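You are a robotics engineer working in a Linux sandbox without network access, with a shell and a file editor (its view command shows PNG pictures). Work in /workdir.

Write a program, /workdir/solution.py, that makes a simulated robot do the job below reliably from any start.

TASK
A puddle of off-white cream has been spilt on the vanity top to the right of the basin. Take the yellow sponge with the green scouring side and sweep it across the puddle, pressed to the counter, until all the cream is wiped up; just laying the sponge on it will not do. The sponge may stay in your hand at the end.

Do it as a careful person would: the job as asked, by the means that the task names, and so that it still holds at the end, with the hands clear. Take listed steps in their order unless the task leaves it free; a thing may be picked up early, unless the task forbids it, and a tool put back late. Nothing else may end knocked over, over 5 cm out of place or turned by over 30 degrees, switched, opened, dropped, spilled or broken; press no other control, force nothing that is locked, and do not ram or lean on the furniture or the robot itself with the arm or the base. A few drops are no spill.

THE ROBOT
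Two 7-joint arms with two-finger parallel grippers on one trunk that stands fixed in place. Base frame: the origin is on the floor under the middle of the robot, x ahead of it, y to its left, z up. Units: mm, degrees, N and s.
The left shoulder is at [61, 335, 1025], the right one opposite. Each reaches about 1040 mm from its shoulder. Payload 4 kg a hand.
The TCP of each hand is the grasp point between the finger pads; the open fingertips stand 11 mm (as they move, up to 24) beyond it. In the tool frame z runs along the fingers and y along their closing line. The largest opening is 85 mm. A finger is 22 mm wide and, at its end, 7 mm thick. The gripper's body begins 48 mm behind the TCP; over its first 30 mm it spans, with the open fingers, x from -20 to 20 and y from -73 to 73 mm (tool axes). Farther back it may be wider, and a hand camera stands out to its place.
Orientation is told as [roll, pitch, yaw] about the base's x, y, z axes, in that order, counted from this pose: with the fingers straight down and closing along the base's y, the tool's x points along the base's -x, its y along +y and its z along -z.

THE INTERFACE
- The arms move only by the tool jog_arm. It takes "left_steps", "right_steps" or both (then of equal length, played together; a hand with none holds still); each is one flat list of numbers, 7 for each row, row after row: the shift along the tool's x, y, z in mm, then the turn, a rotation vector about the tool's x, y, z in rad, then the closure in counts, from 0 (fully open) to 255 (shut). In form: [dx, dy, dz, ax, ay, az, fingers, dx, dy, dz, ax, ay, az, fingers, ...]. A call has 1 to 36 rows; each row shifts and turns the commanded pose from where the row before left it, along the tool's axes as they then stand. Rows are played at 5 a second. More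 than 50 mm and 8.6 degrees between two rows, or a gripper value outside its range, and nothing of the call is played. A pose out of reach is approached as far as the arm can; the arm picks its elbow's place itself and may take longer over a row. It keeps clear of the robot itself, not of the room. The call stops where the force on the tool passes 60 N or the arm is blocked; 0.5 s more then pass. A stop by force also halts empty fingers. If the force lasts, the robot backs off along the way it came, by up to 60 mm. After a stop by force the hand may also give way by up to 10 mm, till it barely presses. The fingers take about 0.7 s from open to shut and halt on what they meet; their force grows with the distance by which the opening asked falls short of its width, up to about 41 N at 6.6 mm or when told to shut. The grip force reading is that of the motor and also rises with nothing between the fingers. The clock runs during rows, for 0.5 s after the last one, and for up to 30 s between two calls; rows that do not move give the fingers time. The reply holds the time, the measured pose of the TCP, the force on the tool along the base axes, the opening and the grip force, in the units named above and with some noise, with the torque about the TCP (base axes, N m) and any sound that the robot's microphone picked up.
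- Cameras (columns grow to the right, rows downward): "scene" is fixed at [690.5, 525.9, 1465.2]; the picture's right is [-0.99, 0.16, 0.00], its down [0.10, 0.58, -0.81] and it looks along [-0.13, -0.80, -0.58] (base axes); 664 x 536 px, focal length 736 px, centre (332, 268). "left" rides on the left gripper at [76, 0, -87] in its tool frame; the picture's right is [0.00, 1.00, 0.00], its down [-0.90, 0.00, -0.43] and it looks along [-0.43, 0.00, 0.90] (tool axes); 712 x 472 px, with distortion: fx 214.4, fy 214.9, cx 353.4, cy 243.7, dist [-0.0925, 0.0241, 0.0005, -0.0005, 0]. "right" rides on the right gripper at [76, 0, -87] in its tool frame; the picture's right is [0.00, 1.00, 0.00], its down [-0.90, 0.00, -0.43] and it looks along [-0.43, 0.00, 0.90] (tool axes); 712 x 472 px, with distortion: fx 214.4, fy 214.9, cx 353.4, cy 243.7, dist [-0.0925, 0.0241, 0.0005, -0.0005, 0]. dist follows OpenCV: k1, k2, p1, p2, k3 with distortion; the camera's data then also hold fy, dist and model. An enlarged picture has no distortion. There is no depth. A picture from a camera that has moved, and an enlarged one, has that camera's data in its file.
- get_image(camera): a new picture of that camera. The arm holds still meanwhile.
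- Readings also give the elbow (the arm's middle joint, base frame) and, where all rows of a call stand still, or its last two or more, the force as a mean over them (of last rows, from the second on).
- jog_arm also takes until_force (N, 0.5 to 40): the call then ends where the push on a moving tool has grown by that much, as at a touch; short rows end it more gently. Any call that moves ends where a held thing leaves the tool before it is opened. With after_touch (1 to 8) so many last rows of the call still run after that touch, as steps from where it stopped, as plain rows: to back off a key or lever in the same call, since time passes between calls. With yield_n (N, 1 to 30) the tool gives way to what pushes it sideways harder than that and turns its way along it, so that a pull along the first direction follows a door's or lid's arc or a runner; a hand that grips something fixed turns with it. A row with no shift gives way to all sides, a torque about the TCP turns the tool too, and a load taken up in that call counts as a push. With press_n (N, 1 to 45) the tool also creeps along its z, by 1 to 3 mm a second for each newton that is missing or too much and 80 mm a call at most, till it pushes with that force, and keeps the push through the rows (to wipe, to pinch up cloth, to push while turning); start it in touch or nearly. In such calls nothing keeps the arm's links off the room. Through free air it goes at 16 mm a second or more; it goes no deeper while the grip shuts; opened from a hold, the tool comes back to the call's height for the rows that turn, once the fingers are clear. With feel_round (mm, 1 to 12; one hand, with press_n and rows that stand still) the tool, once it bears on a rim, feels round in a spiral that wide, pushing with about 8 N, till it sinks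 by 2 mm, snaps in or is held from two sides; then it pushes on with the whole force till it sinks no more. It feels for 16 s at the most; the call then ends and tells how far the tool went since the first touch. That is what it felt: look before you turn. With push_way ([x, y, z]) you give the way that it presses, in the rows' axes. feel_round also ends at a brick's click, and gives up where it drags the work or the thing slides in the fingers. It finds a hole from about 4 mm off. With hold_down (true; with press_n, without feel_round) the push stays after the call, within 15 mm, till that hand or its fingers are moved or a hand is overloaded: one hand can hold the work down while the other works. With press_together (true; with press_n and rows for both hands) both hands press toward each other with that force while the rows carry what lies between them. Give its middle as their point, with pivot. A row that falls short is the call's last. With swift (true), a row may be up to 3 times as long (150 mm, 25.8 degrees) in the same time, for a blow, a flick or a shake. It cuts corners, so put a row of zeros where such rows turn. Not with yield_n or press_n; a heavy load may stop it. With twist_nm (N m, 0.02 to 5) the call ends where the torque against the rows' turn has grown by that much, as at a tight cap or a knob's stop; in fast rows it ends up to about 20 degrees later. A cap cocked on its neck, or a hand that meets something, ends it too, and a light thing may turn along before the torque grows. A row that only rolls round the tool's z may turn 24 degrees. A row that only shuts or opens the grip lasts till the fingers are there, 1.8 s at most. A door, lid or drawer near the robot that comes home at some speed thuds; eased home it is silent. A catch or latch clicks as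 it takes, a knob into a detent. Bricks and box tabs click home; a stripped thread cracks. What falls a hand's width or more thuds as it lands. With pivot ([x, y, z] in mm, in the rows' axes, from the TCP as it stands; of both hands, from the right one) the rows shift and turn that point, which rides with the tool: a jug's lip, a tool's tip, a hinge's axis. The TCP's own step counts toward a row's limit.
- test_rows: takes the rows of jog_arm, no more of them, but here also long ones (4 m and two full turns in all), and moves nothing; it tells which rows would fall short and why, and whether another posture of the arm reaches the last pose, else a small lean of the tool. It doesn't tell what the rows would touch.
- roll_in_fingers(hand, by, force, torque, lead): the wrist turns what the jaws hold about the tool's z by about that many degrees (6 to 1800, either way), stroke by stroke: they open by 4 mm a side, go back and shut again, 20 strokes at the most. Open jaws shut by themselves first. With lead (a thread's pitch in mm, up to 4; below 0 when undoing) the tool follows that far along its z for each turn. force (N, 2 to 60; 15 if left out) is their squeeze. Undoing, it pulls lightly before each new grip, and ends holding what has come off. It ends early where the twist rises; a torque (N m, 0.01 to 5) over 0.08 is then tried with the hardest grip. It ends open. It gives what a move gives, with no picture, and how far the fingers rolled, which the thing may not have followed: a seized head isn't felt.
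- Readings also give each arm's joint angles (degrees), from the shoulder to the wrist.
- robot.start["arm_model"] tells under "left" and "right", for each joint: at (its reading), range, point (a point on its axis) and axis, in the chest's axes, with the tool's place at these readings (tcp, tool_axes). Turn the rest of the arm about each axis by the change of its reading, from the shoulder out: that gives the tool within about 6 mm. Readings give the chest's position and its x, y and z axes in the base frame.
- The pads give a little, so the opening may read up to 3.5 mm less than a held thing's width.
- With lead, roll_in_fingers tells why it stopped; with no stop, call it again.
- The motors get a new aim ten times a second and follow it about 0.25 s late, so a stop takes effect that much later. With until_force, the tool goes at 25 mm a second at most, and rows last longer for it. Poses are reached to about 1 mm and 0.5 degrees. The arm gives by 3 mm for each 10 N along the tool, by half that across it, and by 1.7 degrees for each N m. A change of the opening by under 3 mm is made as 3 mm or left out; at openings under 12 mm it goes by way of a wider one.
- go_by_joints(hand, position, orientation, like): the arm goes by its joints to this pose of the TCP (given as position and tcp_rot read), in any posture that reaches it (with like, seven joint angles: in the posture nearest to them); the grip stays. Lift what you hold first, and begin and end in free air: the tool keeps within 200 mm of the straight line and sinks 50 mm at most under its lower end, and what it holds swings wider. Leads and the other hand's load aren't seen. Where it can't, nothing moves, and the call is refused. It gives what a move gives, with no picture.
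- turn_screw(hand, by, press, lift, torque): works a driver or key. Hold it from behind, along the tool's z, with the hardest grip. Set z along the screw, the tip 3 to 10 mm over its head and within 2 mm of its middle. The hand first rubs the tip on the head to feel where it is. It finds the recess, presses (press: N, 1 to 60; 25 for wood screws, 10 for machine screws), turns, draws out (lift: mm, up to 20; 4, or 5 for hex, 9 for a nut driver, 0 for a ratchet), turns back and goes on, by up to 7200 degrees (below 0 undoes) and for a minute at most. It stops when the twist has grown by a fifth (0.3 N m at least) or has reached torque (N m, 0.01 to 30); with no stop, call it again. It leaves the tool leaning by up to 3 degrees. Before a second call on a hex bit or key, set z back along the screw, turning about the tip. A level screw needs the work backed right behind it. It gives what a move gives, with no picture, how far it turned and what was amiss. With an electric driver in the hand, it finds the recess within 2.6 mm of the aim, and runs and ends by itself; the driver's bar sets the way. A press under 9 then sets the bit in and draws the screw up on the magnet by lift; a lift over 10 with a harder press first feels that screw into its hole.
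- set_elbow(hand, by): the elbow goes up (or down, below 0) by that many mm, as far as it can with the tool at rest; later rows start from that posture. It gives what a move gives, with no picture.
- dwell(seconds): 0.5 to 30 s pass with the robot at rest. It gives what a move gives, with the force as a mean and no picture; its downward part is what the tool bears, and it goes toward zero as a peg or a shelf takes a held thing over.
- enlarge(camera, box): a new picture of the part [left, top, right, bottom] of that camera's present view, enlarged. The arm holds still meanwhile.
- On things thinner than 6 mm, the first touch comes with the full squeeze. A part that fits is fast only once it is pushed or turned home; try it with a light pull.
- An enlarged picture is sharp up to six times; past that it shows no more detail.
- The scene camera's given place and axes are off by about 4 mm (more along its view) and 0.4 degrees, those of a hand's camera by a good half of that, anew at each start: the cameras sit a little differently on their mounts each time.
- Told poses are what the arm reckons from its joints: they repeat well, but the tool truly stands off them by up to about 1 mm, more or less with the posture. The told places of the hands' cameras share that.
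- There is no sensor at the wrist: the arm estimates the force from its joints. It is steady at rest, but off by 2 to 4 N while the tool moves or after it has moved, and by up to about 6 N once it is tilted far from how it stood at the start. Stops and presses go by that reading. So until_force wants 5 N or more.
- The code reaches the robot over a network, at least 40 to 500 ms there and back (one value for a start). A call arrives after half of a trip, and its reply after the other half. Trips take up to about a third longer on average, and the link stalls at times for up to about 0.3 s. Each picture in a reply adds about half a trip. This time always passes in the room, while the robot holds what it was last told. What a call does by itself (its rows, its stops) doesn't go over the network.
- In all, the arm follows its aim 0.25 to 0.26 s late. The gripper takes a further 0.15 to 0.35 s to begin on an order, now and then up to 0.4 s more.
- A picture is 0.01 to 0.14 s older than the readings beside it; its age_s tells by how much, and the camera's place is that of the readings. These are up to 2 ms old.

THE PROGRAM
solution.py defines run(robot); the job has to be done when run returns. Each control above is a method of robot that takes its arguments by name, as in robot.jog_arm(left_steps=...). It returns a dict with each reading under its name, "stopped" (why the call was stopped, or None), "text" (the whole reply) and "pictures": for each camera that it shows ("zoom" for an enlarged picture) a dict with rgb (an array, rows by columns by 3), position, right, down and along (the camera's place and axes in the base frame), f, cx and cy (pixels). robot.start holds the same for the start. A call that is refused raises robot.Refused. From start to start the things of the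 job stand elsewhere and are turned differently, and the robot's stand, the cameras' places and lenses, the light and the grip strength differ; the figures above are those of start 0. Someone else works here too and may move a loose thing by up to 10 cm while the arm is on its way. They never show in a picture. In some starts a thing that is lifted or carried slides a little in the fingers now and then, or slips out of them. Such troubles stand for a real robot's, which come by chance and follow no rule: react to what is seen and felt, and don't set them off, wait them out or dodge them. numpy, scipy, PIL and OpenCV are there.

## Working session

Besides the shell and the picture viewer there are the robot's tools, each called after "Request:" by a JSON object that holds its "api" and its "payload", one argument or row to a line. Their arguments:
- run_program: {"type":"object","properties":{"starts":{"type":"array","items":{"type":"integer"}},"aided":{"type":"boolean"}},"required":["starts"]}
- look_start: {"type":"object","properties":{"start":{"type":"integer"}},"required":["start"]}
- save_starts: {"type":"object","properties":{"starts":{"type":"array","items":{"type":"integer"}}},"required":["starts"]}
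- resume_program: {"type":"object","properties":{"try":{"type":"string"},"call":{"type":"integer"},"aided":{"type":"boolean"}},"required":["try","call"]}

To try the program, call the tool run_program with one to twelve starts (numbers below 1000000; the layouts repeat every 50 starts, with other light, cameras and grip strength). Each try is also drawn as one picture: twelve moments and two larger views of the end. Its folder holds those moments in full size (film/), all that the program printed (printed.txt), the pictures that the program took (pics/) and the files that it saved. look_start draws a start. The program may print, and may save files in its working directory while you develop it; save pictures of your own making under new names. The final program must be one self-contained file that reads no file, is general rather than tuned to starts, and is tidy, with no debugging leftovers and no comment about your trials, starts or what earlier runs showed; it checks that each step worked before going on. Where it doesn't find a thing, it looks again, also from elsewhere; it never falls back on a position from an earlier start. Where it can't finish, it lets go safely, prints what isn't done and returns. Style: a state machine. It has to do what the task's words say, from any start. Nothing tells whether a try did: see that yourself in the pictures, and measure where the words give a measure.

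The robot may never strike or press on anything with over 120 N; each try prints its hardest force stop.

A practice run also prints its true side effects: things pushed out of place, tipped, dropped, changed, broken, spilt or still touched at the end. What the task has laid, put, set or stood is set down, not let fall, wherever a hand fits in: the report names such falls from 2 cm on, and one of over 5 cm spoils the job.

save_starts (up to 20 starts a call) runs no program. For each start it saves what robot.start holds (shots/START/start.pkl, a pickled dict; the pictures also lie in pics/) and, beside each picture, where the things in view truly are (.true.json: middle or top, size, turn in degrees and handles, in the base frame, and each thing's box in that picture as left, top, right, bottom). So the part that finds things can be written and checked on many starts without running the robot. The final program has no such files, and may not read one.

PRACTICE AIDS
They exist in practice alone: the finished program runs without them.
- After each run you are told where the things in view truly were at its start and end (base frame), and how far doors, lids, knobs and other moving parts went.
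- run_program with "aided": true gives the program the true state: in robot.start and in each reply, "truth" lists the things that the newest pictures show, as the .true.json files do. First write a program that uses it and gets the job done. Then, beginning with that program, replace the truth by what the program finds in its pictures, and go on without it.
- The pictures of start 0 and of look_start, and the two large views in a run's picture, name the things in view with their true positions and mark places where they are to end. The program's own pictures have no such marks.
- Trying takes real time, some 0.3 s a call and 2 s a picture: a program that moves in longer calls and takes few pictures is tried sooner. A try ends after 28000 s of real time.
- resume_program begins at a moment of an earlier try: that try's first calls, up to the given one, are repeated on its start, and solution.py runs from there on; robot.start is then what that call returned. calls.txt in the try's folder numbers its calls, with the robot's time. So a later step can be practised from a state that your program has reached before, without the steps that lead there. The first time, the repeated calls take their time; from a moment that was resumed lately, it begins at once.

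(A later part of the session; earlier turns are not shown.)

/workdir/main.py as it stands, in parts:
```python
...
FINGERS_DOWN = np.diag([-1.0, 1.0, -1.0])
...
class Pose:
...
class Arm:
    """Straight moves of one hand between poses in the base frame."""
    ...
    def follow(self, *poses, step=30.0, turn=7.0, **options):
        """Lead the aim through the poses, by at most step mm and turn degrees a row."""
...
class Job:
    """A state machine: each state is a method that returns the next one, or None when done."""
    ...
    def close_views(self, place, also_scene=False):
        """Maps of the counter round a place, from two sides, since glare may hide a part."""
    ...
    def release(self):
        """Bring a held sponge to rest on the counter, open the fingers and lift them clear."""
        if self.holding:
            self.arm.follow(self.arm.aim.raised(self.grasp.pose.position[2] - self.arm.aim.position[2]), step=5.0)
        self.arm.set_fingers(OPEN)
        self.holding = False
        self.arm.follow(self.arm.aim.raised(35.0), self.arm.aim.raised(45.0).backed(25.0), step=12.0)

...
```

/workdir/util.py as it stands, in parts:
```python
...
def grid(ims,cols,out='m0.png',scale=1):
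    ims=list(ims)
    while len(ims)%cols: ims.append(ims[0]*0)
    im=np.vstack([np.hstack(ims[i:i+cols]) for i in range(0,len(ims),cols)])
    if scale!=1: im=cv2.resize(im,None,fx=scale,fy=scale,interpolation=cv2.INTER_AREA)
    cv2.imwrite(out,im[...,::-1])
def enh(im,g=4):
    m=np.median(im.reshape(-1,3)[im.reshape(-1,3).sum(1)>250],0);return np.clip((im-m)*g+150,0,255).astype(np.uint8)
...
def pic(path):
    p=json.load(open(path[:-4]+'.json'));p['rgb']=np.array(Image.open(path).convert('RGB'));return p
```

View /workdir/m0.png

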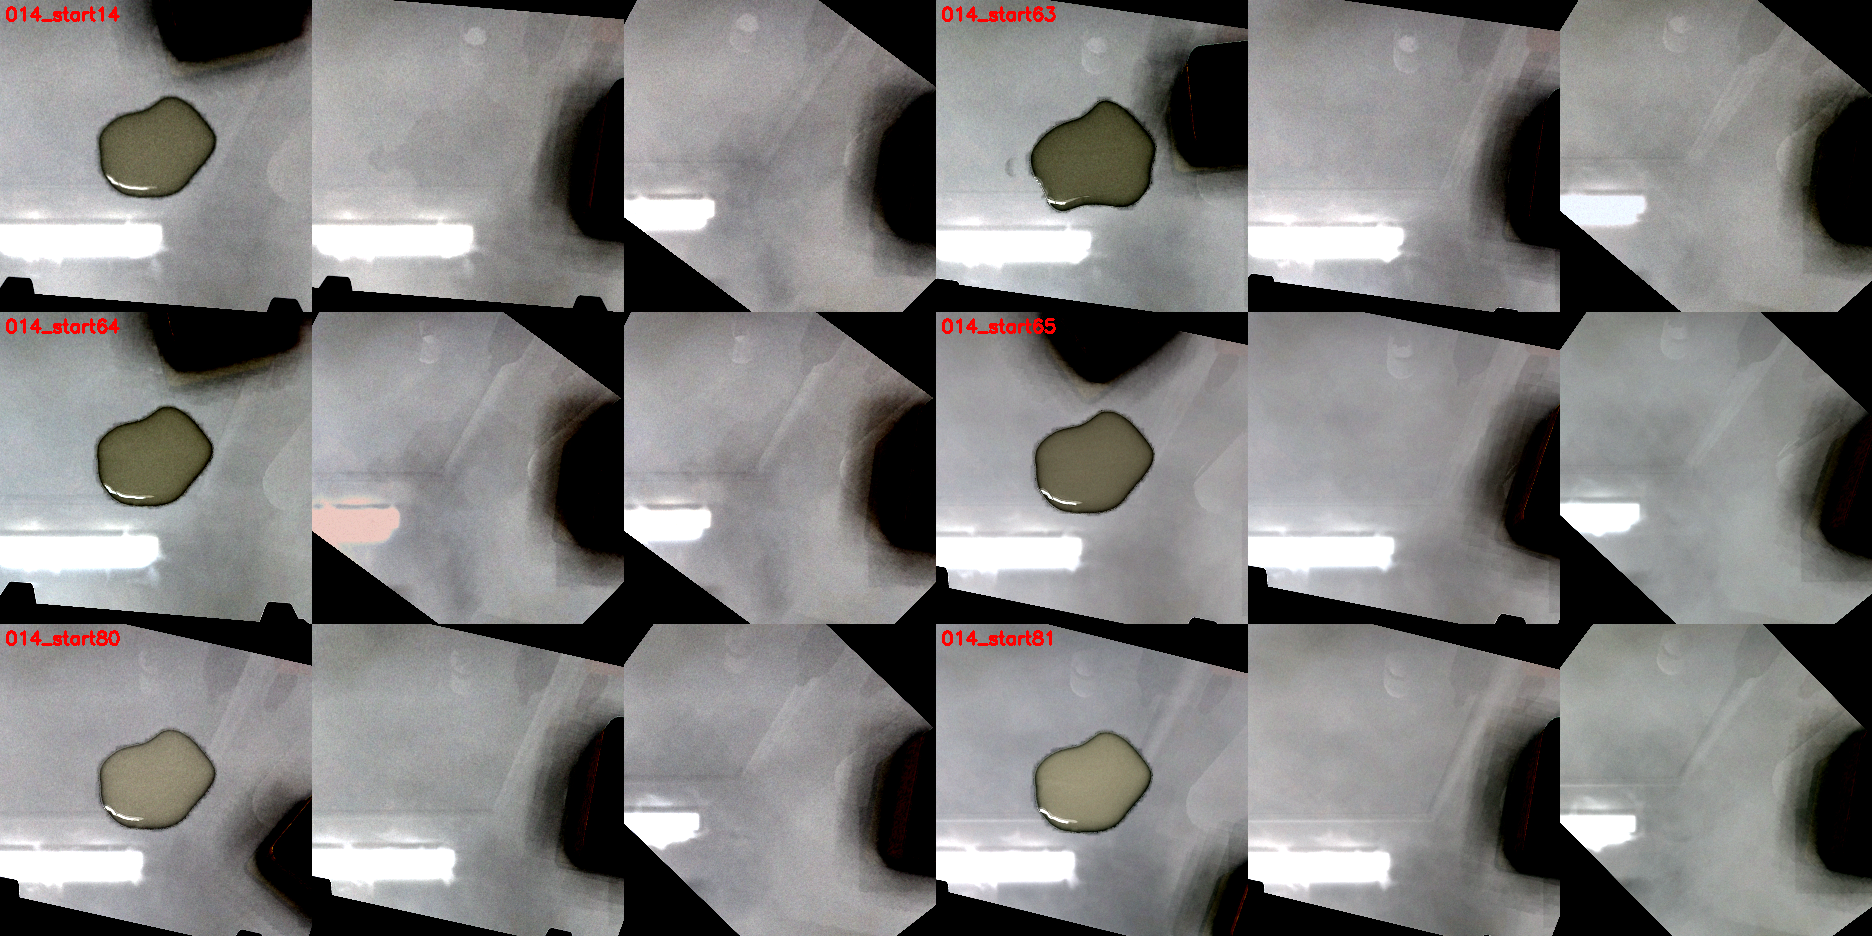

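```bash
cd /workdir && cat > dev_under.py <<'E'

_r0 = Job.run
def _r1(self):
    _r0(self)
    st = self.locate_sponge
    while st != self.wipe: st = st()
    lay = self.sponge.middle.copy()
    p = self.arm.aim
    self.arm.follow(Pose(p.position + [-20, 150, 0], p.axes), step=15.0)
    self.release()
    list(self.close_views(lay))
Job.run = _r1
E
cat main.py dev_tail.py dev_under.py > solution.py; python3 -c "import solution"
```

```text
(no output)
```

Request:
{"api": "run_program", "payload": {
  "starts": [63,57]
}}

```text
start 63: the program ran to its end; ended at 124 s after 75 calls; force stops 0; side effects: none; picture: runs/015_start63/film.png
truly, at the start (base frame, mm): sponge middle [864.0, -25.0, 896.0]; makeup mirror head middle [838.0, -308.0, 1173.0], turned to 37.0 degrees (shut -20.0, open 200.0); mirror cord middle [741.0, -367.0, 887.0]; night light middle [679.0, -532.0, 1218.0], turned 180.0 degrees; mirror light knob middle [809.0, -265.0, 918.0], turned to 0.0 degrees (shut 0.0, open 90.0)
truly, at the end (base frame, mm): sponge middle [793.0, 114.0, 896.0]; pink lotion spray button middle [988.0, -64.0, 1006.0], slid to -0.0 (shut 0.0, open 5.0); pink lotion cap middle [988.0, -64.0, 998.0], turned -96.0 degrees; paper towel roll middle [935.0, -150.0, 1021.0], turned 110.0 degrees; pink lotion bottle middle [988.0, -64.0, 937.0], turned -96.0 degrees; black body mist bottle middle [1043.0, -10.0, 968.0], turned -102.0 degrees; mirror light knob middle [809.0, -265.0, 918.0], turned to 0.0 degrees (shut 0.0, open 90.0); night light middle [679.0, -532.0, 1218.0], turned 180.0 degrees; brow gel cap middle [1072.0, -65.0, 975.0], turned -90.0 degrees; roll-on perfume cap middle [1055.0, -117.0, 983.0], turned -90.0 degrees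; brow gel bottle middle [1072.0, -65.0, 927.0], turned -90.0 degrees; roll-on perfume bottle middle [1055.0, -117.0, 929.0], turned -90.0 degrees; makeup mirror middle [838.0, -308.0, 1030.0], turned -146.0 degrees; mouthwash bottle middle [1128.0, 69.0, 1009.0], turned -104.0 degrees; hair mist bottle middle [1063.0, -151.0, 943.0], turned 110.0 degrees; makeup mirror head middle [838.0, -308.0, 1173.0], turned to 37.0 degrees (shut -20.0, open 200.0)
truly, parts that move: makeup mirror head turns from -20 (shut) to 200 (open) degrees: 37 at the start, 37 to 37 on the way, 37 at the end; mirror light knob turns from 0 (shut) to 90 (open) degrees: 0 at the start, 0 to 0 on the way, 0 at the end; pink lotion spray button slides from 0 (shut) to 5 (open) mm: -0 at the start, -0 to -0 on the way, -0 at the end; cold tap lever turns from 0 (shut) to 75 (open) degrees: 0 at the start, 0 to 0 on the way, 0 at the end; hair mist spray button slides from 0 (shut) to 5 (open) mm: -0 at the start, -0 to -0 on the way, -0 at the end; right vanity drawer slides from 0 (shut) to 360 (open) mm: 0 at the start, 0 to 0 on the way, 0 at the end; hot tap lever turns from 0 (shut) to 75 (open) degrees: 0 at the start, 0 to 0 on the way, 0 at the end; right basin door turns from 0 (shut) to 100 (open) degrees: 0 at the start, 0 to 0 on the way, 0 at the end
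Done: the cream is wiped up and the sponge lies on the counter.

start 57: the program ran to its end; ended at 100 s after 66 calls; force stops 0; side effects: none; picture: runs/015_start57/film.png
truly, at the start (base frame, mm): sponge middle [763.0, -77.0, 896.0]
truly, at the end (base frame, mm): sponge middle [736.0, 64.0, 896.0]; pink lotion spray button middle [938.0, -114.0, 1006.0], slid to -0.0 (shut 0.0, open 5.0); pink lotion cap middle [938.0, -114.0, 998.0], turned -96.0 degrees; paper towel roll middle [885.0, -200.0, 1021.0], turned 110.0 degrees; pink lotion bottle middle [938.0, -114.0, 937.0], turned -96.0 degrees; black body mist bottle middle [993.0, -60.0, 968.0], turned -102.0 degrees; mirror light knob middle [759.0, -315.0, 918.0], turned to 0.0 degrees (shut 0.0, open 90.0); brow gel cap middle [1022.0, -115.0, 975.0], turned -90.0 degrees; roll-on perfume cap middle [1005.0, -167.0, 983.0], turned -90.0 degrees; brow gel bottle middle [1022.0, -115.0, 927.0], turned -90.0 degrees; roll-on perfume bottle middle [1005.0, -167.0, 929.0], turned -90.0 degrees; mouthwash bottle middle [1078.0, 19.0, 1009.0], turned -104.0 degrees; makeup mirror middle [788.0, -358.0, 1030.0], turned -146.0 degrees; makeup mirror head middle [788.0, -358.0, 1173.0], turned to 37.0 degrees (shut -20.0, open 200.0); hair mist bottle middle [1013.0, -201.0, 943.0], turned 110.0 degrees; mirror cord middle [691.0, -417.0, 887.0]
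truly, parts that move: makeup mirror head turns from -20 (shut) to 200 (open) degrees: 37 at the start, 37 to 37 on the way, 37 at the end; mirror light knob turns from 0 (shut) to 90 (open) degrees: 0 at the start, 0 to 0 on the way, 0 at the end; pink lotion spray button slides from 0 (shut) to 5 (open) mm: -0 at the start, -0 to -0 on the way, -0 at the end; cold tap lever turns from 0 (shut) to 75 (open) degrees: 0 at the start, 0 to 0 on the way, 0 at the end; hair mist spray button slides from 0 (shut) to 5 (open) mm: -0 at the start, -0 to -0 on the way, -0 at the end; right vanity drawer slides from 0 (shut) to 360 (open) mm: 0 at the start, 0 to 0 on the way, 0 at the end; right basin door turns from 0 (shut) to 100 (open) degrees: 0 at the start, 0 to 0 on the way, 0 at the end; eye wash box flap turns from 0 (shut) to 160 (open) degrees: -0 at the start, -0 to -0 on the way, -0 at the end
Done: the cream is wiped up and the sponge lies on the counter.
```

```bash
cd /workdir && python3 - <<'E'
from util import *
ims=[]
for d in sorted(glob.glob('runs/015_start*')):
    zs=[pic(f) for f in sorted(glob.glob(d+'/pics/*_zoom.png'))]
    for z in zs[-2:]:
        o=np.zeros((480,712,3),np.uint8);im=enh(z['rgb'],3)[:480,:712];o[:im.shape[0],:im.shape[1]]=im;ims.append(o)
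grid(ims,2)
E
```

```text
(no output)
```

View /workdir/m0.png

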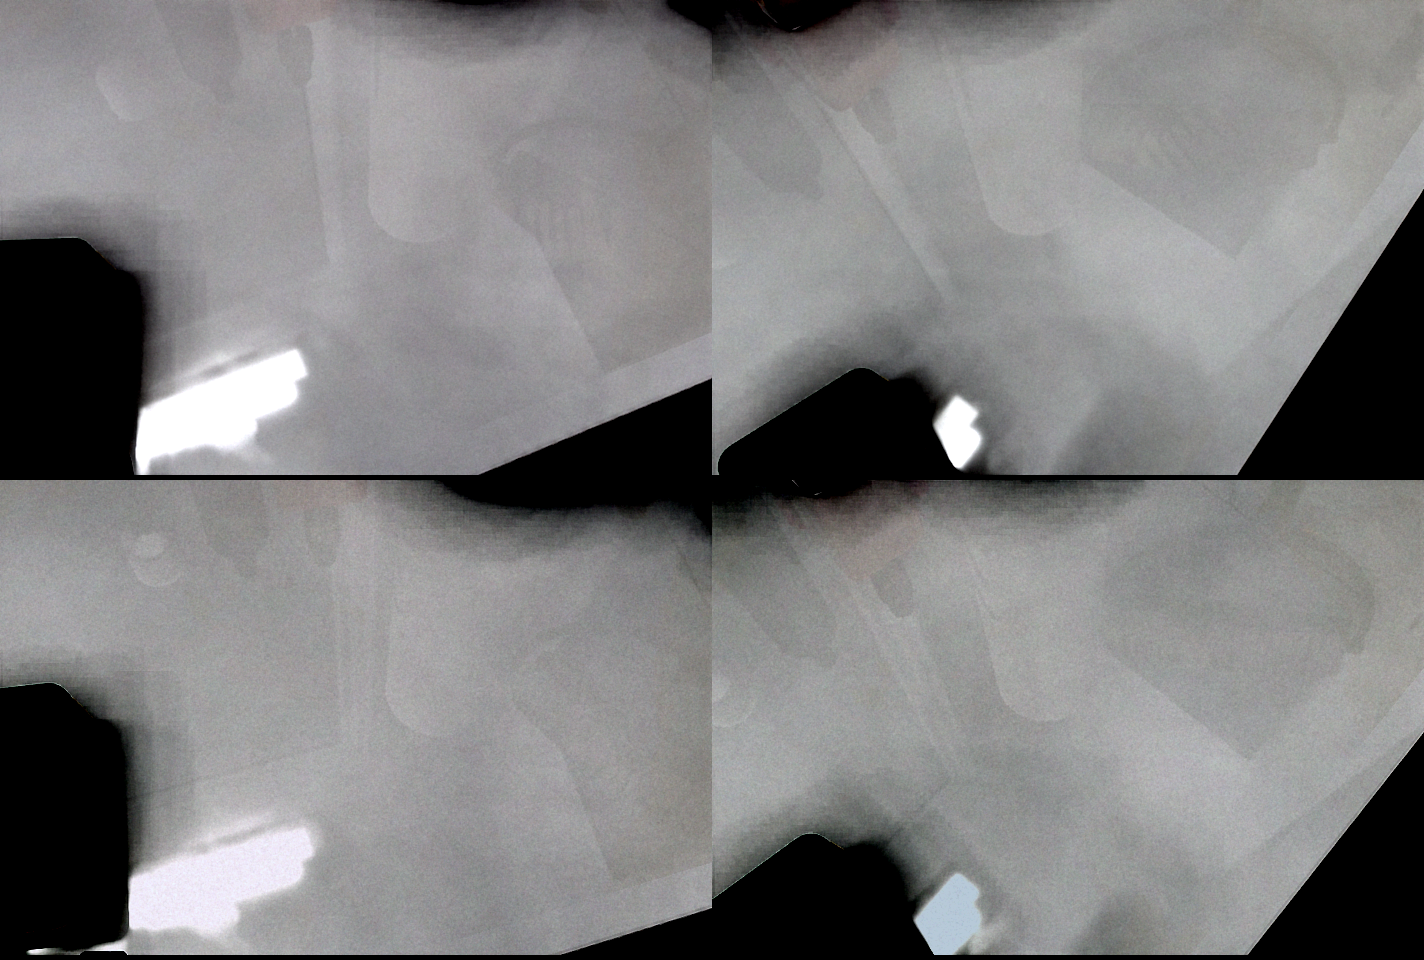

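```bash
cd /workdir && cp main.py solution.py && python3 -c "import solution" && grep -nE 'open\(|truth|pickle|dev' solution.py; md5sum solution.py
```

```text
709dd1ee54c1ee87643022282a9441d8  solution.py
```

Request:
{"api": "run_program", "payload": {
  "starts": [35,36,37,38,39,40,41,42,43,44,45,46]
}}

```text
start 35: the program ran to its end; ended at 81 s after 44 calls; force stops 0; side effects: none; picture: runs/016_start35/film.png
truly, at the start (base frame, mm): sponge middle [630.0, -56.0, 896.0]; makeup mirror head middle [738.0, -358.0, 1173.0], turned to 37.0 degrees (shut -20.0, open 200.0); mirror light knob middle [709.0, -315.0, 918.0], turned to 0.0 degrees (shut 0.0, open 90.0); mirror cord middle [641.0, -417.0, 887.0]; makeup mirror middle [738.0, -358.0, 1030.0], turned -146.0 degrees; paper towel roll middle [835.0, -200.0, 1021.0], turned 110.0 degrees
truly, at the end (base frame, mm): sponge middle [704.0, -87.0, 896.0]; night light middle [579.0, -582.0, 1218.0], turned 180.0 degrees; pink lotion cap middle [888.0, -114.0, 998.0], turned -96.0 degrees; pink lotion bottle middle [888.0, -114.0, 937.0], turned -96.0 degrees; makeup mirror head middle [738.0, -358.0, 1173.0], turned to 37.0 degrees (shut -20.0, open 200.0); black body mist bottle middle [943.0, -60.0, 968.0], turned -102.0 degrees; paper towel roll middle [835.0, -200.0, 1021.0], turned 110.0 degrees; mirror cord middle [641.0, -417.0, 887.0]; mouthwash bottle middle [1028.0, 19.0, 1009.0], turned -104.0 degrees; mirror light knob middle [709.0, -315.0, 918.0], turned to 0.0 degrees (shut 0.0, open 90.0); tissue box middle [666.0, -530.0, 936.0], turned -90.0 degrees; brow gel bottle middle [972.0, -115.0, 927.0], turned -90.0 degrees; makeup mirror middle [738.0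, -358.0, 1030.0], turned -146.0 degrees; roll-on perfume bottle middle [955.0, -167.0, 929.0], turned -90.0 degrees; cold tap lever middle [1002.0, 386.0, 949.0], turned to 0.0 degrees (shut 0.0, open 75.0); purple body mist bottle middle [1038.0, -63.0, 957.0], turned -60.0 degrees
truly, parts that move: makeup mirror head turns from -20 (shut) to 200 (open) degrees: 37 at the start, 37 to 37 on the way, 37 at the end; mirror light knob turns from 0 (shut) to 90 (open) degrees: 0 at the start, 0 to 0 on the way, 0 at the end; pink lotion spray button slides from 0 (shut) to 5 (open) mm: -0 at the start, -0 to -0 on the way, -0 at the end; cold tap lever turns from 0 (shut) to 75 (open) degrees: 0 at the start, 0 to 0 on the way, 0 at the end; right vanity drawer slides from 0 (shut) to 360 (open) mm: 0 at the start, 0 to 0 on the way, 0 at the end
Done: the cream is wiped up and the sponge lies on the counter.

start 36: the program ran to its end; ended at 76 s after 45 calls; force stops 0; side effects: none; picture: runs/016_start36/film.png
truly, at the start (base frame, mm): sponge middle [672.0, -61.0, 896.0]; night light middle [629.0, -532.0, 1218.0], turned 180.0 degrees; night light switch middle [634.0, -511.0, 1178.0], slid to 0.0 (shut 0.0, open 10.0)
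truly, at the end (base frame, mm): sponge middle [764.0, -36.0, 896.0]; night light switch middle [634.0, -511.0, 1178.0], slid to 0.0 (shut 0.0, open 10.0); night light middle [629.0, -532.0, 1218.0], turned 180.0 degrees; pink lotion spray button middle [938.0, -64.0, 1006.0], slid to -0.0 (shut 0.0, open 5.0); pink lotion cap middle [938.0, -64.0, 998.0], turned -96.0 degrees; pink lotion bottle middle [938.0, -64.0, 937.0], turned -96.0 degrees; black body mist cap middle [993.0, -10.0, 1062.0], turned -102.0 degrees; black body mist bottle middle [993.0, -10.0, 968.0], turned -102.0 degrees; paper towel roll middle [885.0, -150.0, 1021.0], turned 110.0 degrees; makeup mirror head middle [788.0, -308.0, 1173.0], turned to 37.0 degrees (shut -20.0, open 200.0); mouthwash bottle middle [1078.0, 69.0, 1009.0], turned -104.0 degrees; mirror cord middle [691.0, -367.0, 887.0]; brow gel bottle middle [1022.0, -65.0, 927.0], turned -90.0 degrees; tissue box middle [716.0, -480.0, 936.0], turned -90.0 degrees; roll-on perfume cap middle [1005.0, -117.0, 983.0], turned -90.0 degrees; roll-on perfume bottle middle [1005.0, -117.0, 929.0], turned -90.0 degrees
truly, parts that move: night light switch slides from 0 (shut) to 10 (open) mm: 0 at the start, 0 to 0 on the way, 0 at the end; makeup mirror head turns from -20 (shut) to 200 (open) degrees: 37 at the start, 37 to 37 on the way, 37 at the end; pink lotion spray button slides from 0 (shut) to 5 (open) mm: -0 at the start, -0 to -0 on the way, -0 at the end; mirror light knob turns from 0 (shut) to 90 (open) degrees: 0 at the start, 0 to 0 on the way, 0 at the end; cold tap lever turns from 0 (shut) to 75 (open) degrees: 0 at the start, 0 to 0 on the way, 0 at the end; hair mist spray button slides from 0 (shut) to 5 (open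) mm: -0 at the start, -0 to -0 on the way, -0 at the end; right vanity drawer slides from 0 (shut) to 360 (open) mm: 0 at the start, 0 to 0 on the way, 0 at the end; eye wash box flap turns from 0 (shut) to 160 (open) degrees: -0 at the start, -0 to -0 on the way, -0 at the end
Done: the cream is wiped up and the sponge lies on the counter.

start 37: the program ran to its end; ended at 29 s after 21 calls; force stops 0; side effects: sponge was laid on the spill, not wiped over it; picture: runs/016_start37/film.png
truly, at the start (base frame, mm): sponge middle [710.0, 10.0, 896.0]; makeup mirror head middle [788.0, -258.0, 1173.0], turned to 37.0 degrees (shut -20.0, open 200.0); night light switch middle [634.0, -461.0, 1178.0], slid to 0.0 (shut 0.0, open 10.0); mirror cord middle [691.0, -317.0, 887.0]; mirror light knob middle [759.0, -215.0, 918.0], turned to 0.0 degrees (shut 0.0, open 90.0); night light middle [629.0, -482.0, 1218.0], turned 180.0 degrees; makeup mirror middle [788.0, -258.0, 1030.0], turned -146.0 degrees; tissue box middle [716.0, -430.0, 936.0], turned -90.0 degrees
truly, at the end (base frame, mm): sponge middle [710.0, 10.0, 896.0]; paper towel roll middle [885.0, -100.0, 1021.0], turned 110.0 degrees; night light switch middle [634.0, -461.0, 1178.0], slid to 0.0 (shut 0.0, open 10.0); pink lotion spray button middle [938.0, -14.0, 1006.0], slid to -0.0 (shut 0.0, open 5.0); pink lotion cap middle [938.0, -14.0, 998.0], turned -96.0 degrees; mirror light knob middle [759.0, -215.0, 918.0], turned to 0.0 degrees (shut 0.0, open 90.0); night light middle [629.0, -482.0, 1218.0], turned 180.0 degrees; pink lotion bottle middle [938.0, -14.0, 937.0], turned -96.0 degrees; black body mist cap middle [993.0, 40.0, 1062.0], turned -102.0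 degrees; makeup mirror middle [788.0, -258.0, 1030.0], turned -146.0 degrees; makeup mirror head middle [788.0, -258.0, 1173.0], turned to 37.0 degrees (shut -20.0, open 200.0); black body mist bottle middle [993.0, 40.0, 968.0], turned -102.0 degrees; roll-on perfume cap middle [1005.0, -67.0, 983.0], turned -90.0 degrees; brow gel cap middle [1022.0, -15.0, 975.0], turned -90.0 degrees; rose mist cap middle [914.0, -242.0, 992.0], turned -125.0 degrees; roll-on perfume bottle middle [1005.0, -67.0, 929.0], turned -90.0 degrees
truly, parts that move: makeup mirror head turns from -20 (shut) to 200 (open) degrees: 37 at the start, 37 to 37 on the way, 37 at the end; night light switch slides from 0 (shut) to 10 (open) mm: 0 at the start, 0 to 0 on the way, 0 at the end; mirror light knob turns from 0 (shut) to 90 (open) degrees: 0 at the start, 0 to 0 on the way, 0 at the end; pink lotion spray button slides from 0 (shut) to 5 (open) mm: -0 at the start, -0 to -0 on the way, -0 at the end; cold tap lever turns from 0 (shut) to 75 (open) degrees: 0 at the start, 0 to 0 on the way, 0 at the end
Not done: the cream has not been seen to be all wiped up, since the left arm does not get to where it has to be.

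start 38: the program ran to its end; ended at 74 s after 51 calls; force stops 0; side effects: none; picture: runs/016_start38/film.png
truly, at the start (base frame, mm): sponge middle [788.0, -28.0, 896.0]
truly, at the end (base frame, mm): sponge middle [762.0, -38.0, 896.0]; night light switch middle [634.0, -511.0, 1178.0], slid to 0.0 (shut 0.0, open 10.0); night light middle [629.0, -532.0, 1218.0], turned 180.0 degrees; pink lotion bottle middle [938.0, -64.0, 937.0], turned -96.0 degrees; black body mist bottle middle [993.0, -10.0, 968.0], turned -102.0 degrees; paper towel roll middle [885.0, -150.0, 1021.0], turned 110.0 degrees; makeup mirror head middle [788.0, -308.0, 1173.0], turned to 37.0 degrees (shut -20.0, open 200.0); mouthwash bottle middle [1078.0, 69.0, 1009.0], turned -104.0 degrees; mirror cord middle [691.0, -367.0, 887.0]; brow gel bottle middle [1022.0, -65.0, 927.0], turned -90.0 degrees; tissue box middle [716.0, -480.0, 936.0], turned -90.0 degrees; roll-on perfume bottle middle [1005.0, -117.0, 929.0], turned -90.0 degrees
truly, parts that move: night light switch slides from 0 (shut) to 10 (open) mm: 0 at the start, 0 to 0 on the way, 0 at the end; makeup mirror head turns from -20 (shut) to 200 (open) degrees: 37 at the start, 37 to 37 on the way, 37 at the end; pink lotion spray button slides from 0 (shut) to 5 (open) mm: -0 at the start, -0 to -0 on the way, -0 at the end; mirror light knob turns from 0 (shut) to 90 (open) degrees: 0 at the start, 0 to 0 on the way, 0 at the end; cold tap lever turns from 0 (shut) to 75 (open) degrees: 0 at the start, 0 to 0 on the way, 0 at the end; right vanity drawer slides from 0 (shut) to 360 (open) mm: 0 at the start, 0 to 0 on the way, 0 at the end
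Done: the cream is wiped up and the sponge lies on the counter.

start 39: the program ran to its end; ended at 74 s after 44 calls; force stops 0; side effects: none; picture: runs/016_start39/film.png
truly, at the start (base frame, mm): sponge middle [698.0, -27.0, 896.0]; makeup mirror head middle [788.0, -308.0, 1173.0], turned to 37.0 degrees (shut -20.0, open 200.0); mirror cord middle [691.0, -367.0, 887.0]; mirror light knob middle [759.0, -265.0, 918.0], turned to 0.0 degrees (shut 0.0, open 90.0); makeup mirror middle [788.0, -308.0, 1030.0], turned -146.0 degrees
truly, at the end (base frame, mm): sponge middle [761.0, -36.0, 896.0]; pink lotion cap middle [938.0, -64.0, 998.0], turned -96.0 degrees; pink lotion bottle middle [938.0, -64.0, 937.0], turned -96.0 degrees; black body mist bottle middle [993.0, -10.0, 968.0], turned -102.0 degrees; paper towel roll middle [885.0, -150.0, 1021.0], turned 110.0 degrees; makeup mirror head middle [788.0, -308.0, 1173.0], turned to 37.0 degrees (shut -20.0, open 200.0); mouthwash bottle middle [1078.0, 69.0, 1009.0], turned -104.0 degrees; mirror cord middle [691.0, -367.0, 887.0]; brow gel bottle middle [1022.0, -65.0, 927.0], turned -90.0 degrees; tissue box middle [716.0, -480.0, 936.0], turned -90.0 degrees; roll-on perfume bottle middle [1005.0, -117.0, 929.0], turned -90.0 degrees
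truly, parts that move: makeup mirror head turns from -20 (shut) to 200 (open) degrees: 37 at the start, 37 to 37 on the way, 37 at the end; mirror light knob turns from 0 (shut) to 90 (open) degrees: 0 at the start, 0 to 0 on the way, 0 at the end; pink lotion spray button slides from 0 (shut) to 5 (open) mm: -0 at the start, -0 to -0 on the way, -0 at the end; cold tap lever turns from 0 (shut) to 75 (open) degrees: 0 at the start, 0 to 0 on the way, 0 at the end; right vanity drawer slides from 0 (shut) to 360 (open) mm: 0 at the start, 0 to 0 on the way, 0 at the end
Done: the cream is wiped up and the sponge lies on the counter.

start 40: the program ran to its end; ended at 69 s after 43 calls; force stops 0; side effects: none; picture: runs/016_start40/film.png
truly, at the start (base frame, mm): sponge middle [680.0, -38.0, 896.0]; makeup mirror head middle [788.0, -358.0, 1173.0], turned to 37.0 degrees (shut -20.0, open 200.0); mirror light knob middle [759.0, -315.0, 918.0], turned to 0.0 degrees (shut 0.0, open 90.0); mirror cord middle [691.0, -417.0, 887.0]
truly, at the end (base frame, mm): sponge middle [758.0, -84.0, 896.0]; pink lotion bottle middle [938.0, -114.0, 937.0], turned -96.0 degrees; black body mist bottle middle [993.0, -60.0, 968.0], turned -102.0 degrees; paper towel roll middle [885.0, -200.0, 1021.0], turned 110.0 degrees; mouthwash bottle middle [1078.0, 19.0, 1009.0], turned -104.0 degrees; mirror cord middle [691.0, -417.0, 887.0]; brow gel bottle middle [1022.0, -115.0, 927.0], turned -90.0 degrees; roll-on perfume bottle middle [1005.0, -167.0, 929.0], turned -90.0 degrees; tissue box middle [716.0, -530.0, 936.0], turned -90.0 degrees; cold tap lever middle [1052.0, 386.0, 949.0], turned to 0.0 degrees (shut 0.0, open 75.0)
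truly, parts that move: makeup mirror head turns from -20 (shut) to 200 (open) degrees: 37 at the start, 37 to 37 on the way, 37 at the end; mirror light knob turns from 0 (shut) to 90 (open) degrees: 0 at the start, 0 to 0 on the way, 0 at the end; pink lotion spray button slides from 0 (shut) to 5 (open) mm: -0 at the start, -0 to -0 on the way, -0 at the end; cold tap lever turns from 0 (shut) to 75 (open) degrees: 0 at the start, 0 to 0 on the way, 0 at the end; right vanity drawer slides from 0 (shut) to 360 (open) mm: 0 at the start, 0 to 0 on the way, 0 at the end
Done: the cream is wiped up and the sponge lies on the counter.

start 41: the program ran to its end; ended at 94 s after 53 calls; force stops 0; side effects: none; picture: runs/016_start41/film.png
truly, at the start (base frame, mm): sponge middle [851.0, -23.0, 896.0]; makeup mirror head middle [788.0, -308.0, 1173.0], turned to 37.0 degrees (shut -20.0, open 200.0); night light switch middle [634.0, -511.0, 1178.0], slid to 0.0 (shut 0.0, open 10.0); night light middle [629.0, -532.0, 1218.0], turned 180.0 degrees; mirror light knob middle [759.0, -265.0, 918.0], turned to 0.0 degrees (shut 0.0, open 90.0); mirror cord middle [691.0, -367.0, 887.0]
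truly, at the end (base frame, mm): sponge middle [759.0, -38.0, 896.0]; pink lotion spray button middle [938.0, -64.0, 1006.0], slid to -0.0 (shut 0.0, open 5.0); pink lotion cap middle [938.0, -64.0, 998.0], turned -96.0 degrees; pink lotion bottle middle [938.0, -64.0, 937.0], turned -96.0 degrees; black body mist cap middle [993.0, -10.0, 1062.0], turned -102.0 degrees; black body mist bottle middle [993.0, -10.0, 968.0], turned -102.0 degrees; paper towel roll middle [885.0, -150.0, 1021.0], turned 110.0 degrees; makeup mirror head middle [788.0, -308.0, 1173.0], turned to 37.0 degrees (shut -20.0, open 200.0); mouthwash bottle middle [1078.0, 69.0, 1009.0], turned -104.0 degrees; mirror cord middle [691.0, -367.0, 887.0]; brow gel bottle middle [1022.0, -65.0, 927.0], turned -90.0 degrees; tissue box middle [716.0, -480.0, 936.0], turned -90.0 degrees; roll-on perfume bottle middle [1005.0, -117.0, 929.0], turned -90.0 degrees
truly, parts that move: makeup mirror head turns from -20 (shut) to 200 (open) degrees: 37 at the start, 37 to 37 on the way, 37 at the end; night light switch slides from 0 (shut) to 10 (open) mm: 0 at the start, 0 to 0 on the way, 0 at the end; mirror light knob turns from 0 (shut) to 90 (open) degrees: 0 at the start, 0 to 0 on the way, 0 at the end; pink lotion spray button slides from 0 (shut) to 5 (open) mm: -0 at the start, -0 to -0 on the way, -0 at the end; cold tap lever turns from 0 (shut) to 75 (open) degrees: 0 at the start, 0 to 0 on the way, 0 at the end; hair mist spray button slides from 0 (shut) to 5 (open) mm: -0 at the start, -0 to -0 on the way, -0 at the end; right vanity drawer slides from 0 (shut) to 360 (open) mm: 0 at the start, 0 to 0 on the way, 0 at the end
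Done: the cream is wiped up and the sponge lies on the counter.

start 42: the program ran to its end; ended at 88 s after 44 calls; force stops 0; side effects: none; picture: runs/016_start42/film.png
truly, at the start (base frame, mm): sponge middle [719.0, -66.0, 896.0]; mirror cord middle [691.0, -367.0, 887.0]; mirror light knob middle [759.0, -265.0, 918.0], turned to 0.0 degrees (shut 0.0, open 90.0); makeup mirror head middle [788.0, -308.0, 1173.0], turned to 37.0 degrees (shut -20.0, open 200.0); night light middle [629.0, -532.0, 1218.0], turned 180.0 degrees; makeup mirror middle [788.0, -308.0, 1030.0], turned -146.0 degrees; tissue box middle [716.0, -480.0, 936.0], turned -90.0 degrees
truly, at the end (base frame, mm): sponge middle [764.0, -33.0, 896.0]; night light middle [629.0, -532.0, 1218.0], turned 180.0 degrees; pink lotion spray button middle [938.0, -64.0, 1006.0], slid to -0.0 (shut 0.0, open 5.0); pink lotion cap middle [938.0, -64.0, 998.0], turned -96.0 degrees; pink lotion bottle middle [938.0, -64.0, 937.0], turned -96.0 degrees; black body mist spray button middle [993.0, -10.0, 1068.0], slid to -0.0 (shut 0.0, open 5.0); black body mist cap middle [993.0, -10.0, 1062.0], turned -102.0 degrees; black body mist bottle middle [993.0, -10.0, 968.0], turned -102.0 degrees; paper towel roll middle [885.0, -150.0, 1021.0], turned 110.0 degrees; mouthwash bottle middle [1078.0, 69.0, 1009.0], turned -104.0 degrees; makeup mirror head middle [788.0, -308.0, 1173.0], turned to 37.0 degrees (shut -20.0, open 200.0); brow gel cap middle [1022.0, -65.0, 975.0], turned -90.0 degrees; mirror cord middle [691.0, -367.0, 887.0]; brow gel bottle middle [1022.0, -65.0, 927.0], turned -90.0 degrees; tissue box middle [716.0, -480.0, 936.0], turned -90.0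 degrees; roll-on perfume cap middle [1005.0, -117.0, 983.0], turned -90.0 degrees
truly, parts that move: mirror light knob turns from 0 (shut) to 90 (open) degrees: 0 at the start, 0 to 0 on the way, 0 at the end; makeup mirror head turns from -20 (shut) to 200 (open) degrees: 37 at the start, 37 to 37 on the way, 37 at the end; pink lotion spray button slides from 0 (shut) to 5 (open) mm: -0 at the start, -0 to -0 on the way, -0 at the end; black body mist spray button slides from 0 (shut) to 5 (open) mm: -0 at the start, -0 to -0 on the way, -0 at the end; cold tap lever turns from 0 (shut) to 75 (open) degrees: 0 at the start, 0 to 0 on the way, 0 at the end; right vanity drawer slides from 0 (shut) to 360 (open) mm: 0 at the start, 0 to 0 on the way, 0 at the end; eye wash box flap turns from 0 (shut) to 160 (open) degrees: -0 at the start, -0 to -0 on the way, -0 at the end
Done: the cream is wiped up and the sponge lies on the counter.

start 43: the program ran to its end; ended at 81 s after 43 calls; force stops 0; side effects: none; picture: runs/016_start43/film.png
truly, at the start (base frame, mm): sponge middle [696.0, 15.0, 896.0]
truly, at the end (base frame, mm): sponge middle [769.0, 14.0, 896.0]; pink lotion cap middle [938.0, -14.0, 998.0], turned -96.0 degrees; pink lotion bottle middle [938.0, -14.0, 937.0], turned -96.0 degrees; black body mist cap middle [993.0, 40.0, 1062.0], turned -102.0 degrees; black body mist bottle middle [993.0, 40.0, 968.0], turned -102.0 degrees; paper towel roll middle [885.0, -100.0, 1021.0], turned 110.0 degrees; mirror cord middle [691.0, -317.0, 887.0]; mouthwash bottle middle [1078.0, 119.0, 1009.0], turned -104.0 degrees; tissue box middle [716.0, -430.0, 936.0], turned -90.0 degrees; makeup mirror head middle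 [788.0, -258.0, 1173.0], turned to 37.0 degrees (shut -20.0, open 200.0); brow gel bottle middle [1022.0, -15.0, 927.0], turned -90.0 degrees; mouthwash cap middle [1078.0, 119.0, 1128.0], turned -104.0 degrees; roll-on perfume bottle middle [1005.0, -67.0, 929.0], turned -90.0 degrees; mirror light knob middle [759.0, -215.0, 918.0], turned to 0.0 degrees (shut 0.0, open 90.0)
truly, parts that move: makeup mirror head turns from -20 (shut) to 200 (open) degrees: 37 at the start, 37 to 37 on the way, 37 at the end; mirror light knob turns from 0 (shut) to 90 (open) degrees: 0 at the start, 0 to 0 on the way, 0 at the end; pink lotion spray button slides from 0 (shut) to 5 (open) mm: -0 at the start, -0 to -0 on the way, -0 at the end; cold tap lever turns from 0 (shut) to 75 (open) degrees: 0 at the start, 0 to 0 on the way, 0 at the end; right vanity drawer slides from 0 (shut) to 360 (open) mm: 0 at the start, 0 to 0 on the way, 0 at the end; eye wash box flap turns from 0 (shut) to 160 (open) degrees: -0 at the start, -0 to -0 on the way, -0 at the end
Done: the cream is wiped up and the sponge lies on the counter.

start 44: the program ran to its end; ended at 77 s after 43 calls; force stops 0; side effects: none; picture: runs/016_start44/film.png
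truly, at the start (base frame, mm): sponge middle [738.0, -5.0, 896.0]
truly, at the end (base frame, mm): sponge middle [816.0, 15.0, 896.0]; pink lotion cap middle [988.0, -14.0, 998.0], turned -96.0 degrees; pink lotion bottle middle [988.0, -14.0, 937.0], turned -96.0 degrees; black body mist bottle middle [1043.0, 40.0, 968.0], turned -102.0 degrees; paper towel roll middle [935.0, -100.0, 1021.0], turned 110.0 degrees; mouthwash bottle middle [1128.0, 119.0, 1009.0], turned -104.0 degrees; brow gel bottle middle [1072.0, -15.0, 927.0], turned -90.0 degrees; roll-on perfume bottle middle [1055.0, -67.0, 929.0], turned -90.0 degrees; mirror light knob middle [809.0, -215.0, 918.0], turned to 0.0 degrees (shut 0.0, open 90.0)
truly, parts that move: pink lotion spray button slides from 0 (shut) to 5 (open) mm: -0 at the start, -0 to -0 on the way, -0 at the end; mirror light knob turns from 0 (shut) to 90 (open) degrees: 0 at the start, 0 to 0 on the way, 0 at the end; cold tap lever turns from 0 (shut) to 75 (open) degrees: 0 at the start, 0 to 0 on the way, 0 at the end; makeup mirror head turns from -20 (shut) to 200 (open) degrees: 37 at the start, 37 to 37 on the way, 37 at the end; right vanity drawer slides from 0 (shut) to 360 (open) mm: 0 at the start, 0 to 0 on the way, 0 at the end; eye wash box flap turns from 0 (shut) to 160 (open) degrees: -0 at the start, -0 to -0 on the way, -0 at the end
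Done: the cream is wiped up and the sponge lies on the counter.

start 45: the program ran to its end; ended at 76 s after 44 calls; force stops 0; side effects: none; picture: runs/016_start45/film.png
truly, at the start (base frame, mm): sponge middle [739.0, -22.0, 896.0]
truly, at the end (base frame, mm): sponge middle [761.0, -35.0, 896.0]; pink lotion bottle middle [938.0, -64.0, 937.0], turned -96.0 degrees; black body mist bottle middle [993.0, -10.0, 968.0], turned -102.0 degrees; paper towel roll middle [885.0, -150.0, 1021.0], turned 110.0 degrees; makeup mirror head middle [788.0, -308.0, 1173.0], turned to 37.0 degrees (shut -20.0, open 200.0); mouthwash bottle middle [1078.0, 69.0, 1009.0], turned -104.0 degrees; mirror cord middle [691.0, -367.0, 887.0]; mouthwash cap middle [1078.0, 69.0, 1128.0], turned -104.0 degrees; brow gel bottle middle [1022.0, -65.0, 927.0], turned -90.0 degrees; tissue box middle [716.0, -480.0, 936.0], turned -90.0 degrees; roll-on perfume bottle middle [1005.0, -117.0, 929.0], turned -90.0 degrees
truly, parts that move: makeup mirror head turns from -20 (shut) to 200 (open) degrees: 37 at the start, 37 to 37 on the way, 37 at the end; pink lotion spray button slides from 0 (shut) to 5 (open) mm: -0 at the start, -0 to -0 on the way, -0 at the end; mirror light knob turns from 0 (shut) to 90 (open) degrees: 0 at the start, 0 to 0 on the way, 0 at the end; cold tap lever turns from 0 (shut) to 75 (open) degrees: 0 at the start, 0 to 0 on the way, 0 at the end; right vanity drawer slides from 0 (shut) to 360 (open) mm: 0 at the start, 0 to 0 on the way, 0 at the end
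Done: the cream is wiped up and the sponge lies on the counter.

start 46: the program ran to its end; ended at 85 s after 45 calls; force stops 0; side effects: none; picture: runs/016_start46/film.png
truly, at the start (base frame, mm): sponge middle [720.0, -31.0, 896.0]
truly, at the end (base frame, mm): sponge middle [816.0, -32.0, 896.0]; pink lotion bottle middle [988.0, -64.0, 937.0], turned -96.0 degrees; black body mist bottle middle [1043.0, -10.0, 968.0], turned -102.0 degrees; paper towel roll middle [935.0, -150.0, 1021.0], turned 110.0 degrees; mouthwash bottle middle [1128.0, 69.0, 1009.0], turned -104.0 degrees; brow gel bottle middle [1072.0, -65.0, 927.0], turned -90.0 degrees; roll-on perfume bottle middle [1055.0, -117.0, 929.0], turned -90.0 degrees
truly, parts that move: pink lotion spray button slides from 0 (shut) to 5 (open) mm: -0 at the start, -0 to -0 on the way, -0 at the end; mirror light knob turns from 0 (shut) to 90 (open) degrees: 0 at the start, 0 to 0 on the way, 0 at the end; cold tap lever turns from 0 (shut) to 75 (open) degrees: 0 at the start, 0 to 0 on the way, 0 at the end; makeup mirror head turns from -20 (shut) to 200 (open) degrees: 37 at the start, 37 to 37 on the way, 37 at the end; right vanity drawer slides from 0 (shut) to 360 (open) mm: 0 at the start, 0 to 0 on the way, 0 at the end
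Done: the cream is wiped up and the sponge lies on the counter.
```

```bash
cd /workdir && cut -c1-700 runs/016_start37/calls.txt; ls runs/016_start37/pics
```

```text
1 2.0 s jog_arm
2 8.0 s jog_arm
3 8.0 s get_image
4 8.2 s enlarge
5 8.3 s get_image
6 8.4 s get_image
7 10.5 s jog_arm
8 10.6 s get_image
9 10.7 s enlarge
10 12.5 s jog_arm
11 14.3 s jog_arm
12 17.1 s jog_arm
13 18.5 s jog_arm
14 21.6 s jog_arm
15 22.6 s dwell
16 23.4 s jog_arm
17 24.4 s dwell
18 25.2 s jog_arm
19 26.3 s dwell
20 27.6 s jog_arm
21 29.4 s jog_arm
000_left.json
000_left.png
000_right.json
000_right.png
000_scene.json
000_scene.png
004_left.json
004_left.png
005_zoom.json
005_zoom.png
006_left.json
006_left.png
007_scene.json
007_scene.png
009_left.json
009_left.png
010_zoom.json
010_zoom.png
```

View /workdir/runs/016_start37/film.png

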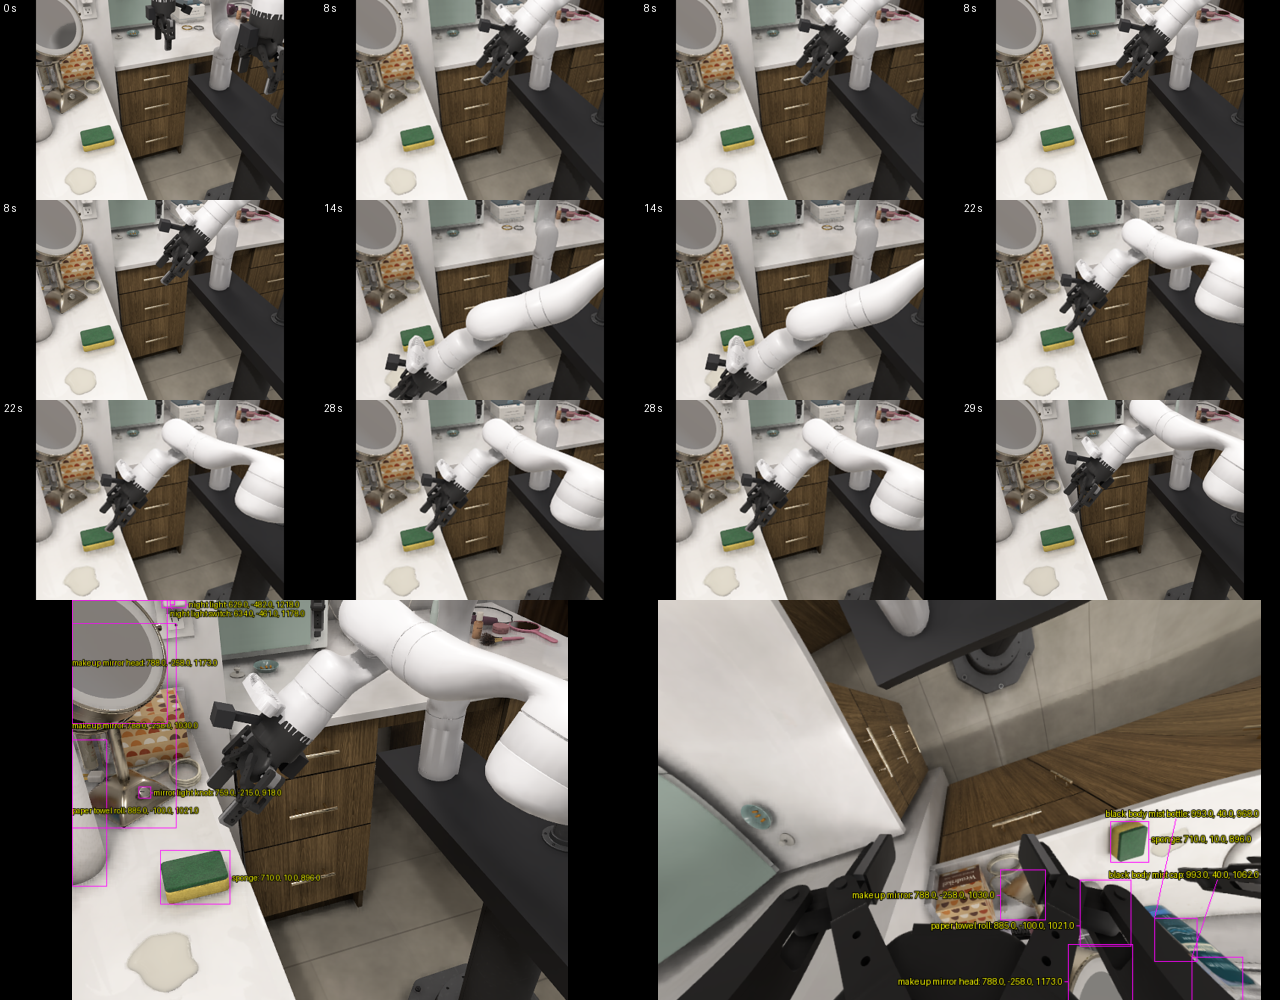

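```bash
cd /workdir && cat > dev_text.py <<'E'

_p1 = Arm.play
def _p2(self, rows, **o):
    ok = _p1(self, rows, **o)
    with open('text.txt','a') as f: print(self.aim.position, Rotation.from_matrix(self.aim.axes @ FINGERS_DOWN.T).as_euler('xyz',degrees=True), '\n', self.reply['text'], '\n', file=f)
    return ok
Arm.play = _p2
_r0 = Job.run
def _r1(self):
    with open('text.txt','a') as f: print(self.robot.start['arm_model']['left'], file=f)
    _r0(self)
Job.run = _r1
E
cat main.py dev_tail.py dev_text.py > solution.py; python3 -c "import solution"
```

```text
(no output)
```

Request:
{"api": "run_program", "payload": {
  "starts": [37]
}}

```text
start 37: the program ran to its end; ended at 31 s after 21 calls; force stops 0; side effects: sponge was laid on the spill, not wiped over it; picture: runs/017_start37/film.png
truly, at the start (base frame, mm): sponge middle [710.0, 10.0, 896.0]; makeup mirror head middle [788.0, -258.0, 1173.0], turned to 37.0 degrees (shut -20.0, open 200.0); night light switch middle [634.0, -461.0, 1178.0], slid to 0.0 (shut 0.0, open 10.0); mirror cord middle [691.0, -317.0, 887.0]; mirror light knob middle [759.0, -215.0, 918.0], turned to 0.0 degrees (shut 0.0, open 90.0); night light middle [629.0, -482.0, 1218.0], turned 180.0 degrees; makeup mirror middle [788.0, -258.0, 1030.0], turned -146.0 degrees; tissue box middle [716.0, -430.0, 936.0], turned -90.0 degrees
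truly, at the end (base frame, mm): sponge middle [710.0, 10.0, 896.0]; paper towel roll middle [885.0, -100.0, 1021.0], turned 110.0 degrees; night light switch middle [634.0, -461.0, 1178.0], slid to 0.0 (shut 0.0, open 10.0); pink lotion spray button middle [938.0, -14.0, 1006.0], slid to -0.0 (shut 0.0, open 5.0); pink lotion cap middle [938.0, -14.0, 998.0], turned -96.0 degrees; mirror light knob middle [759.0, -215.0, 918.0], turned to 0.0 degrees (shut 0.0, open 90.0); night light middle [629.0, -482.0, 1218.0], turned 180.0 degrees; pink lotion bottle middle [938.0, -14.0, 937.0], turned -96.0 degrees; black body mist cap middle [993.0, 40.0, 1062.0], turned -102.0 degrees; makeup mirror middle [788.0, -258.0, 1030.0], turned -146.0 degrees; makeup mirror head middle [788.0, -258.0, 1173.0], turned to 37.0 degrees (shut -20.0, open 200.0); black body mist bottle middle [993.0, 40.0, 968.0], turned -102.0 degrees; roll-on perfume cap middle [1005.0, -67.0, 983.0], turned -90.0 degrees; brow gel cap middle [1022.0, -15.0, 975.0], turned -90.0 degrees; rose mist cap middle [914.0, -242.0, 992.0], turned -125.0 degrees; roll-on perfume bottle middle [1005.0, -67.0, 929.0], turned -90.0 degrees
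truly, parts that move: makeup mirror head turns from -20 (shut) to 200 (open) degrees: 37 at the start, 37 to 37 on the way, 37 at the end; night light switch slides from 0 (shut) to 10 (open) mm: 0 at the start, 0 to 0 on the way, 0 at the end; mirror light knob turns from 0 (shut) to 90 (open) degrees: 0 at the start, 0 to 0 on the way, 0 at the end; pink lotion spray button slides from 0 (shut) to 5 (open) mm: -0 at the start, -0 to -0 on the way, -0 at the end; cold tap lever turns from 0 (shut) to 75 (open) degrees: 0 at the start, 0 to 0 on the way, 0 at the end
Not done: the cream has not been seen to be all wiped up, since the left arm does not get to where it has to be.
```

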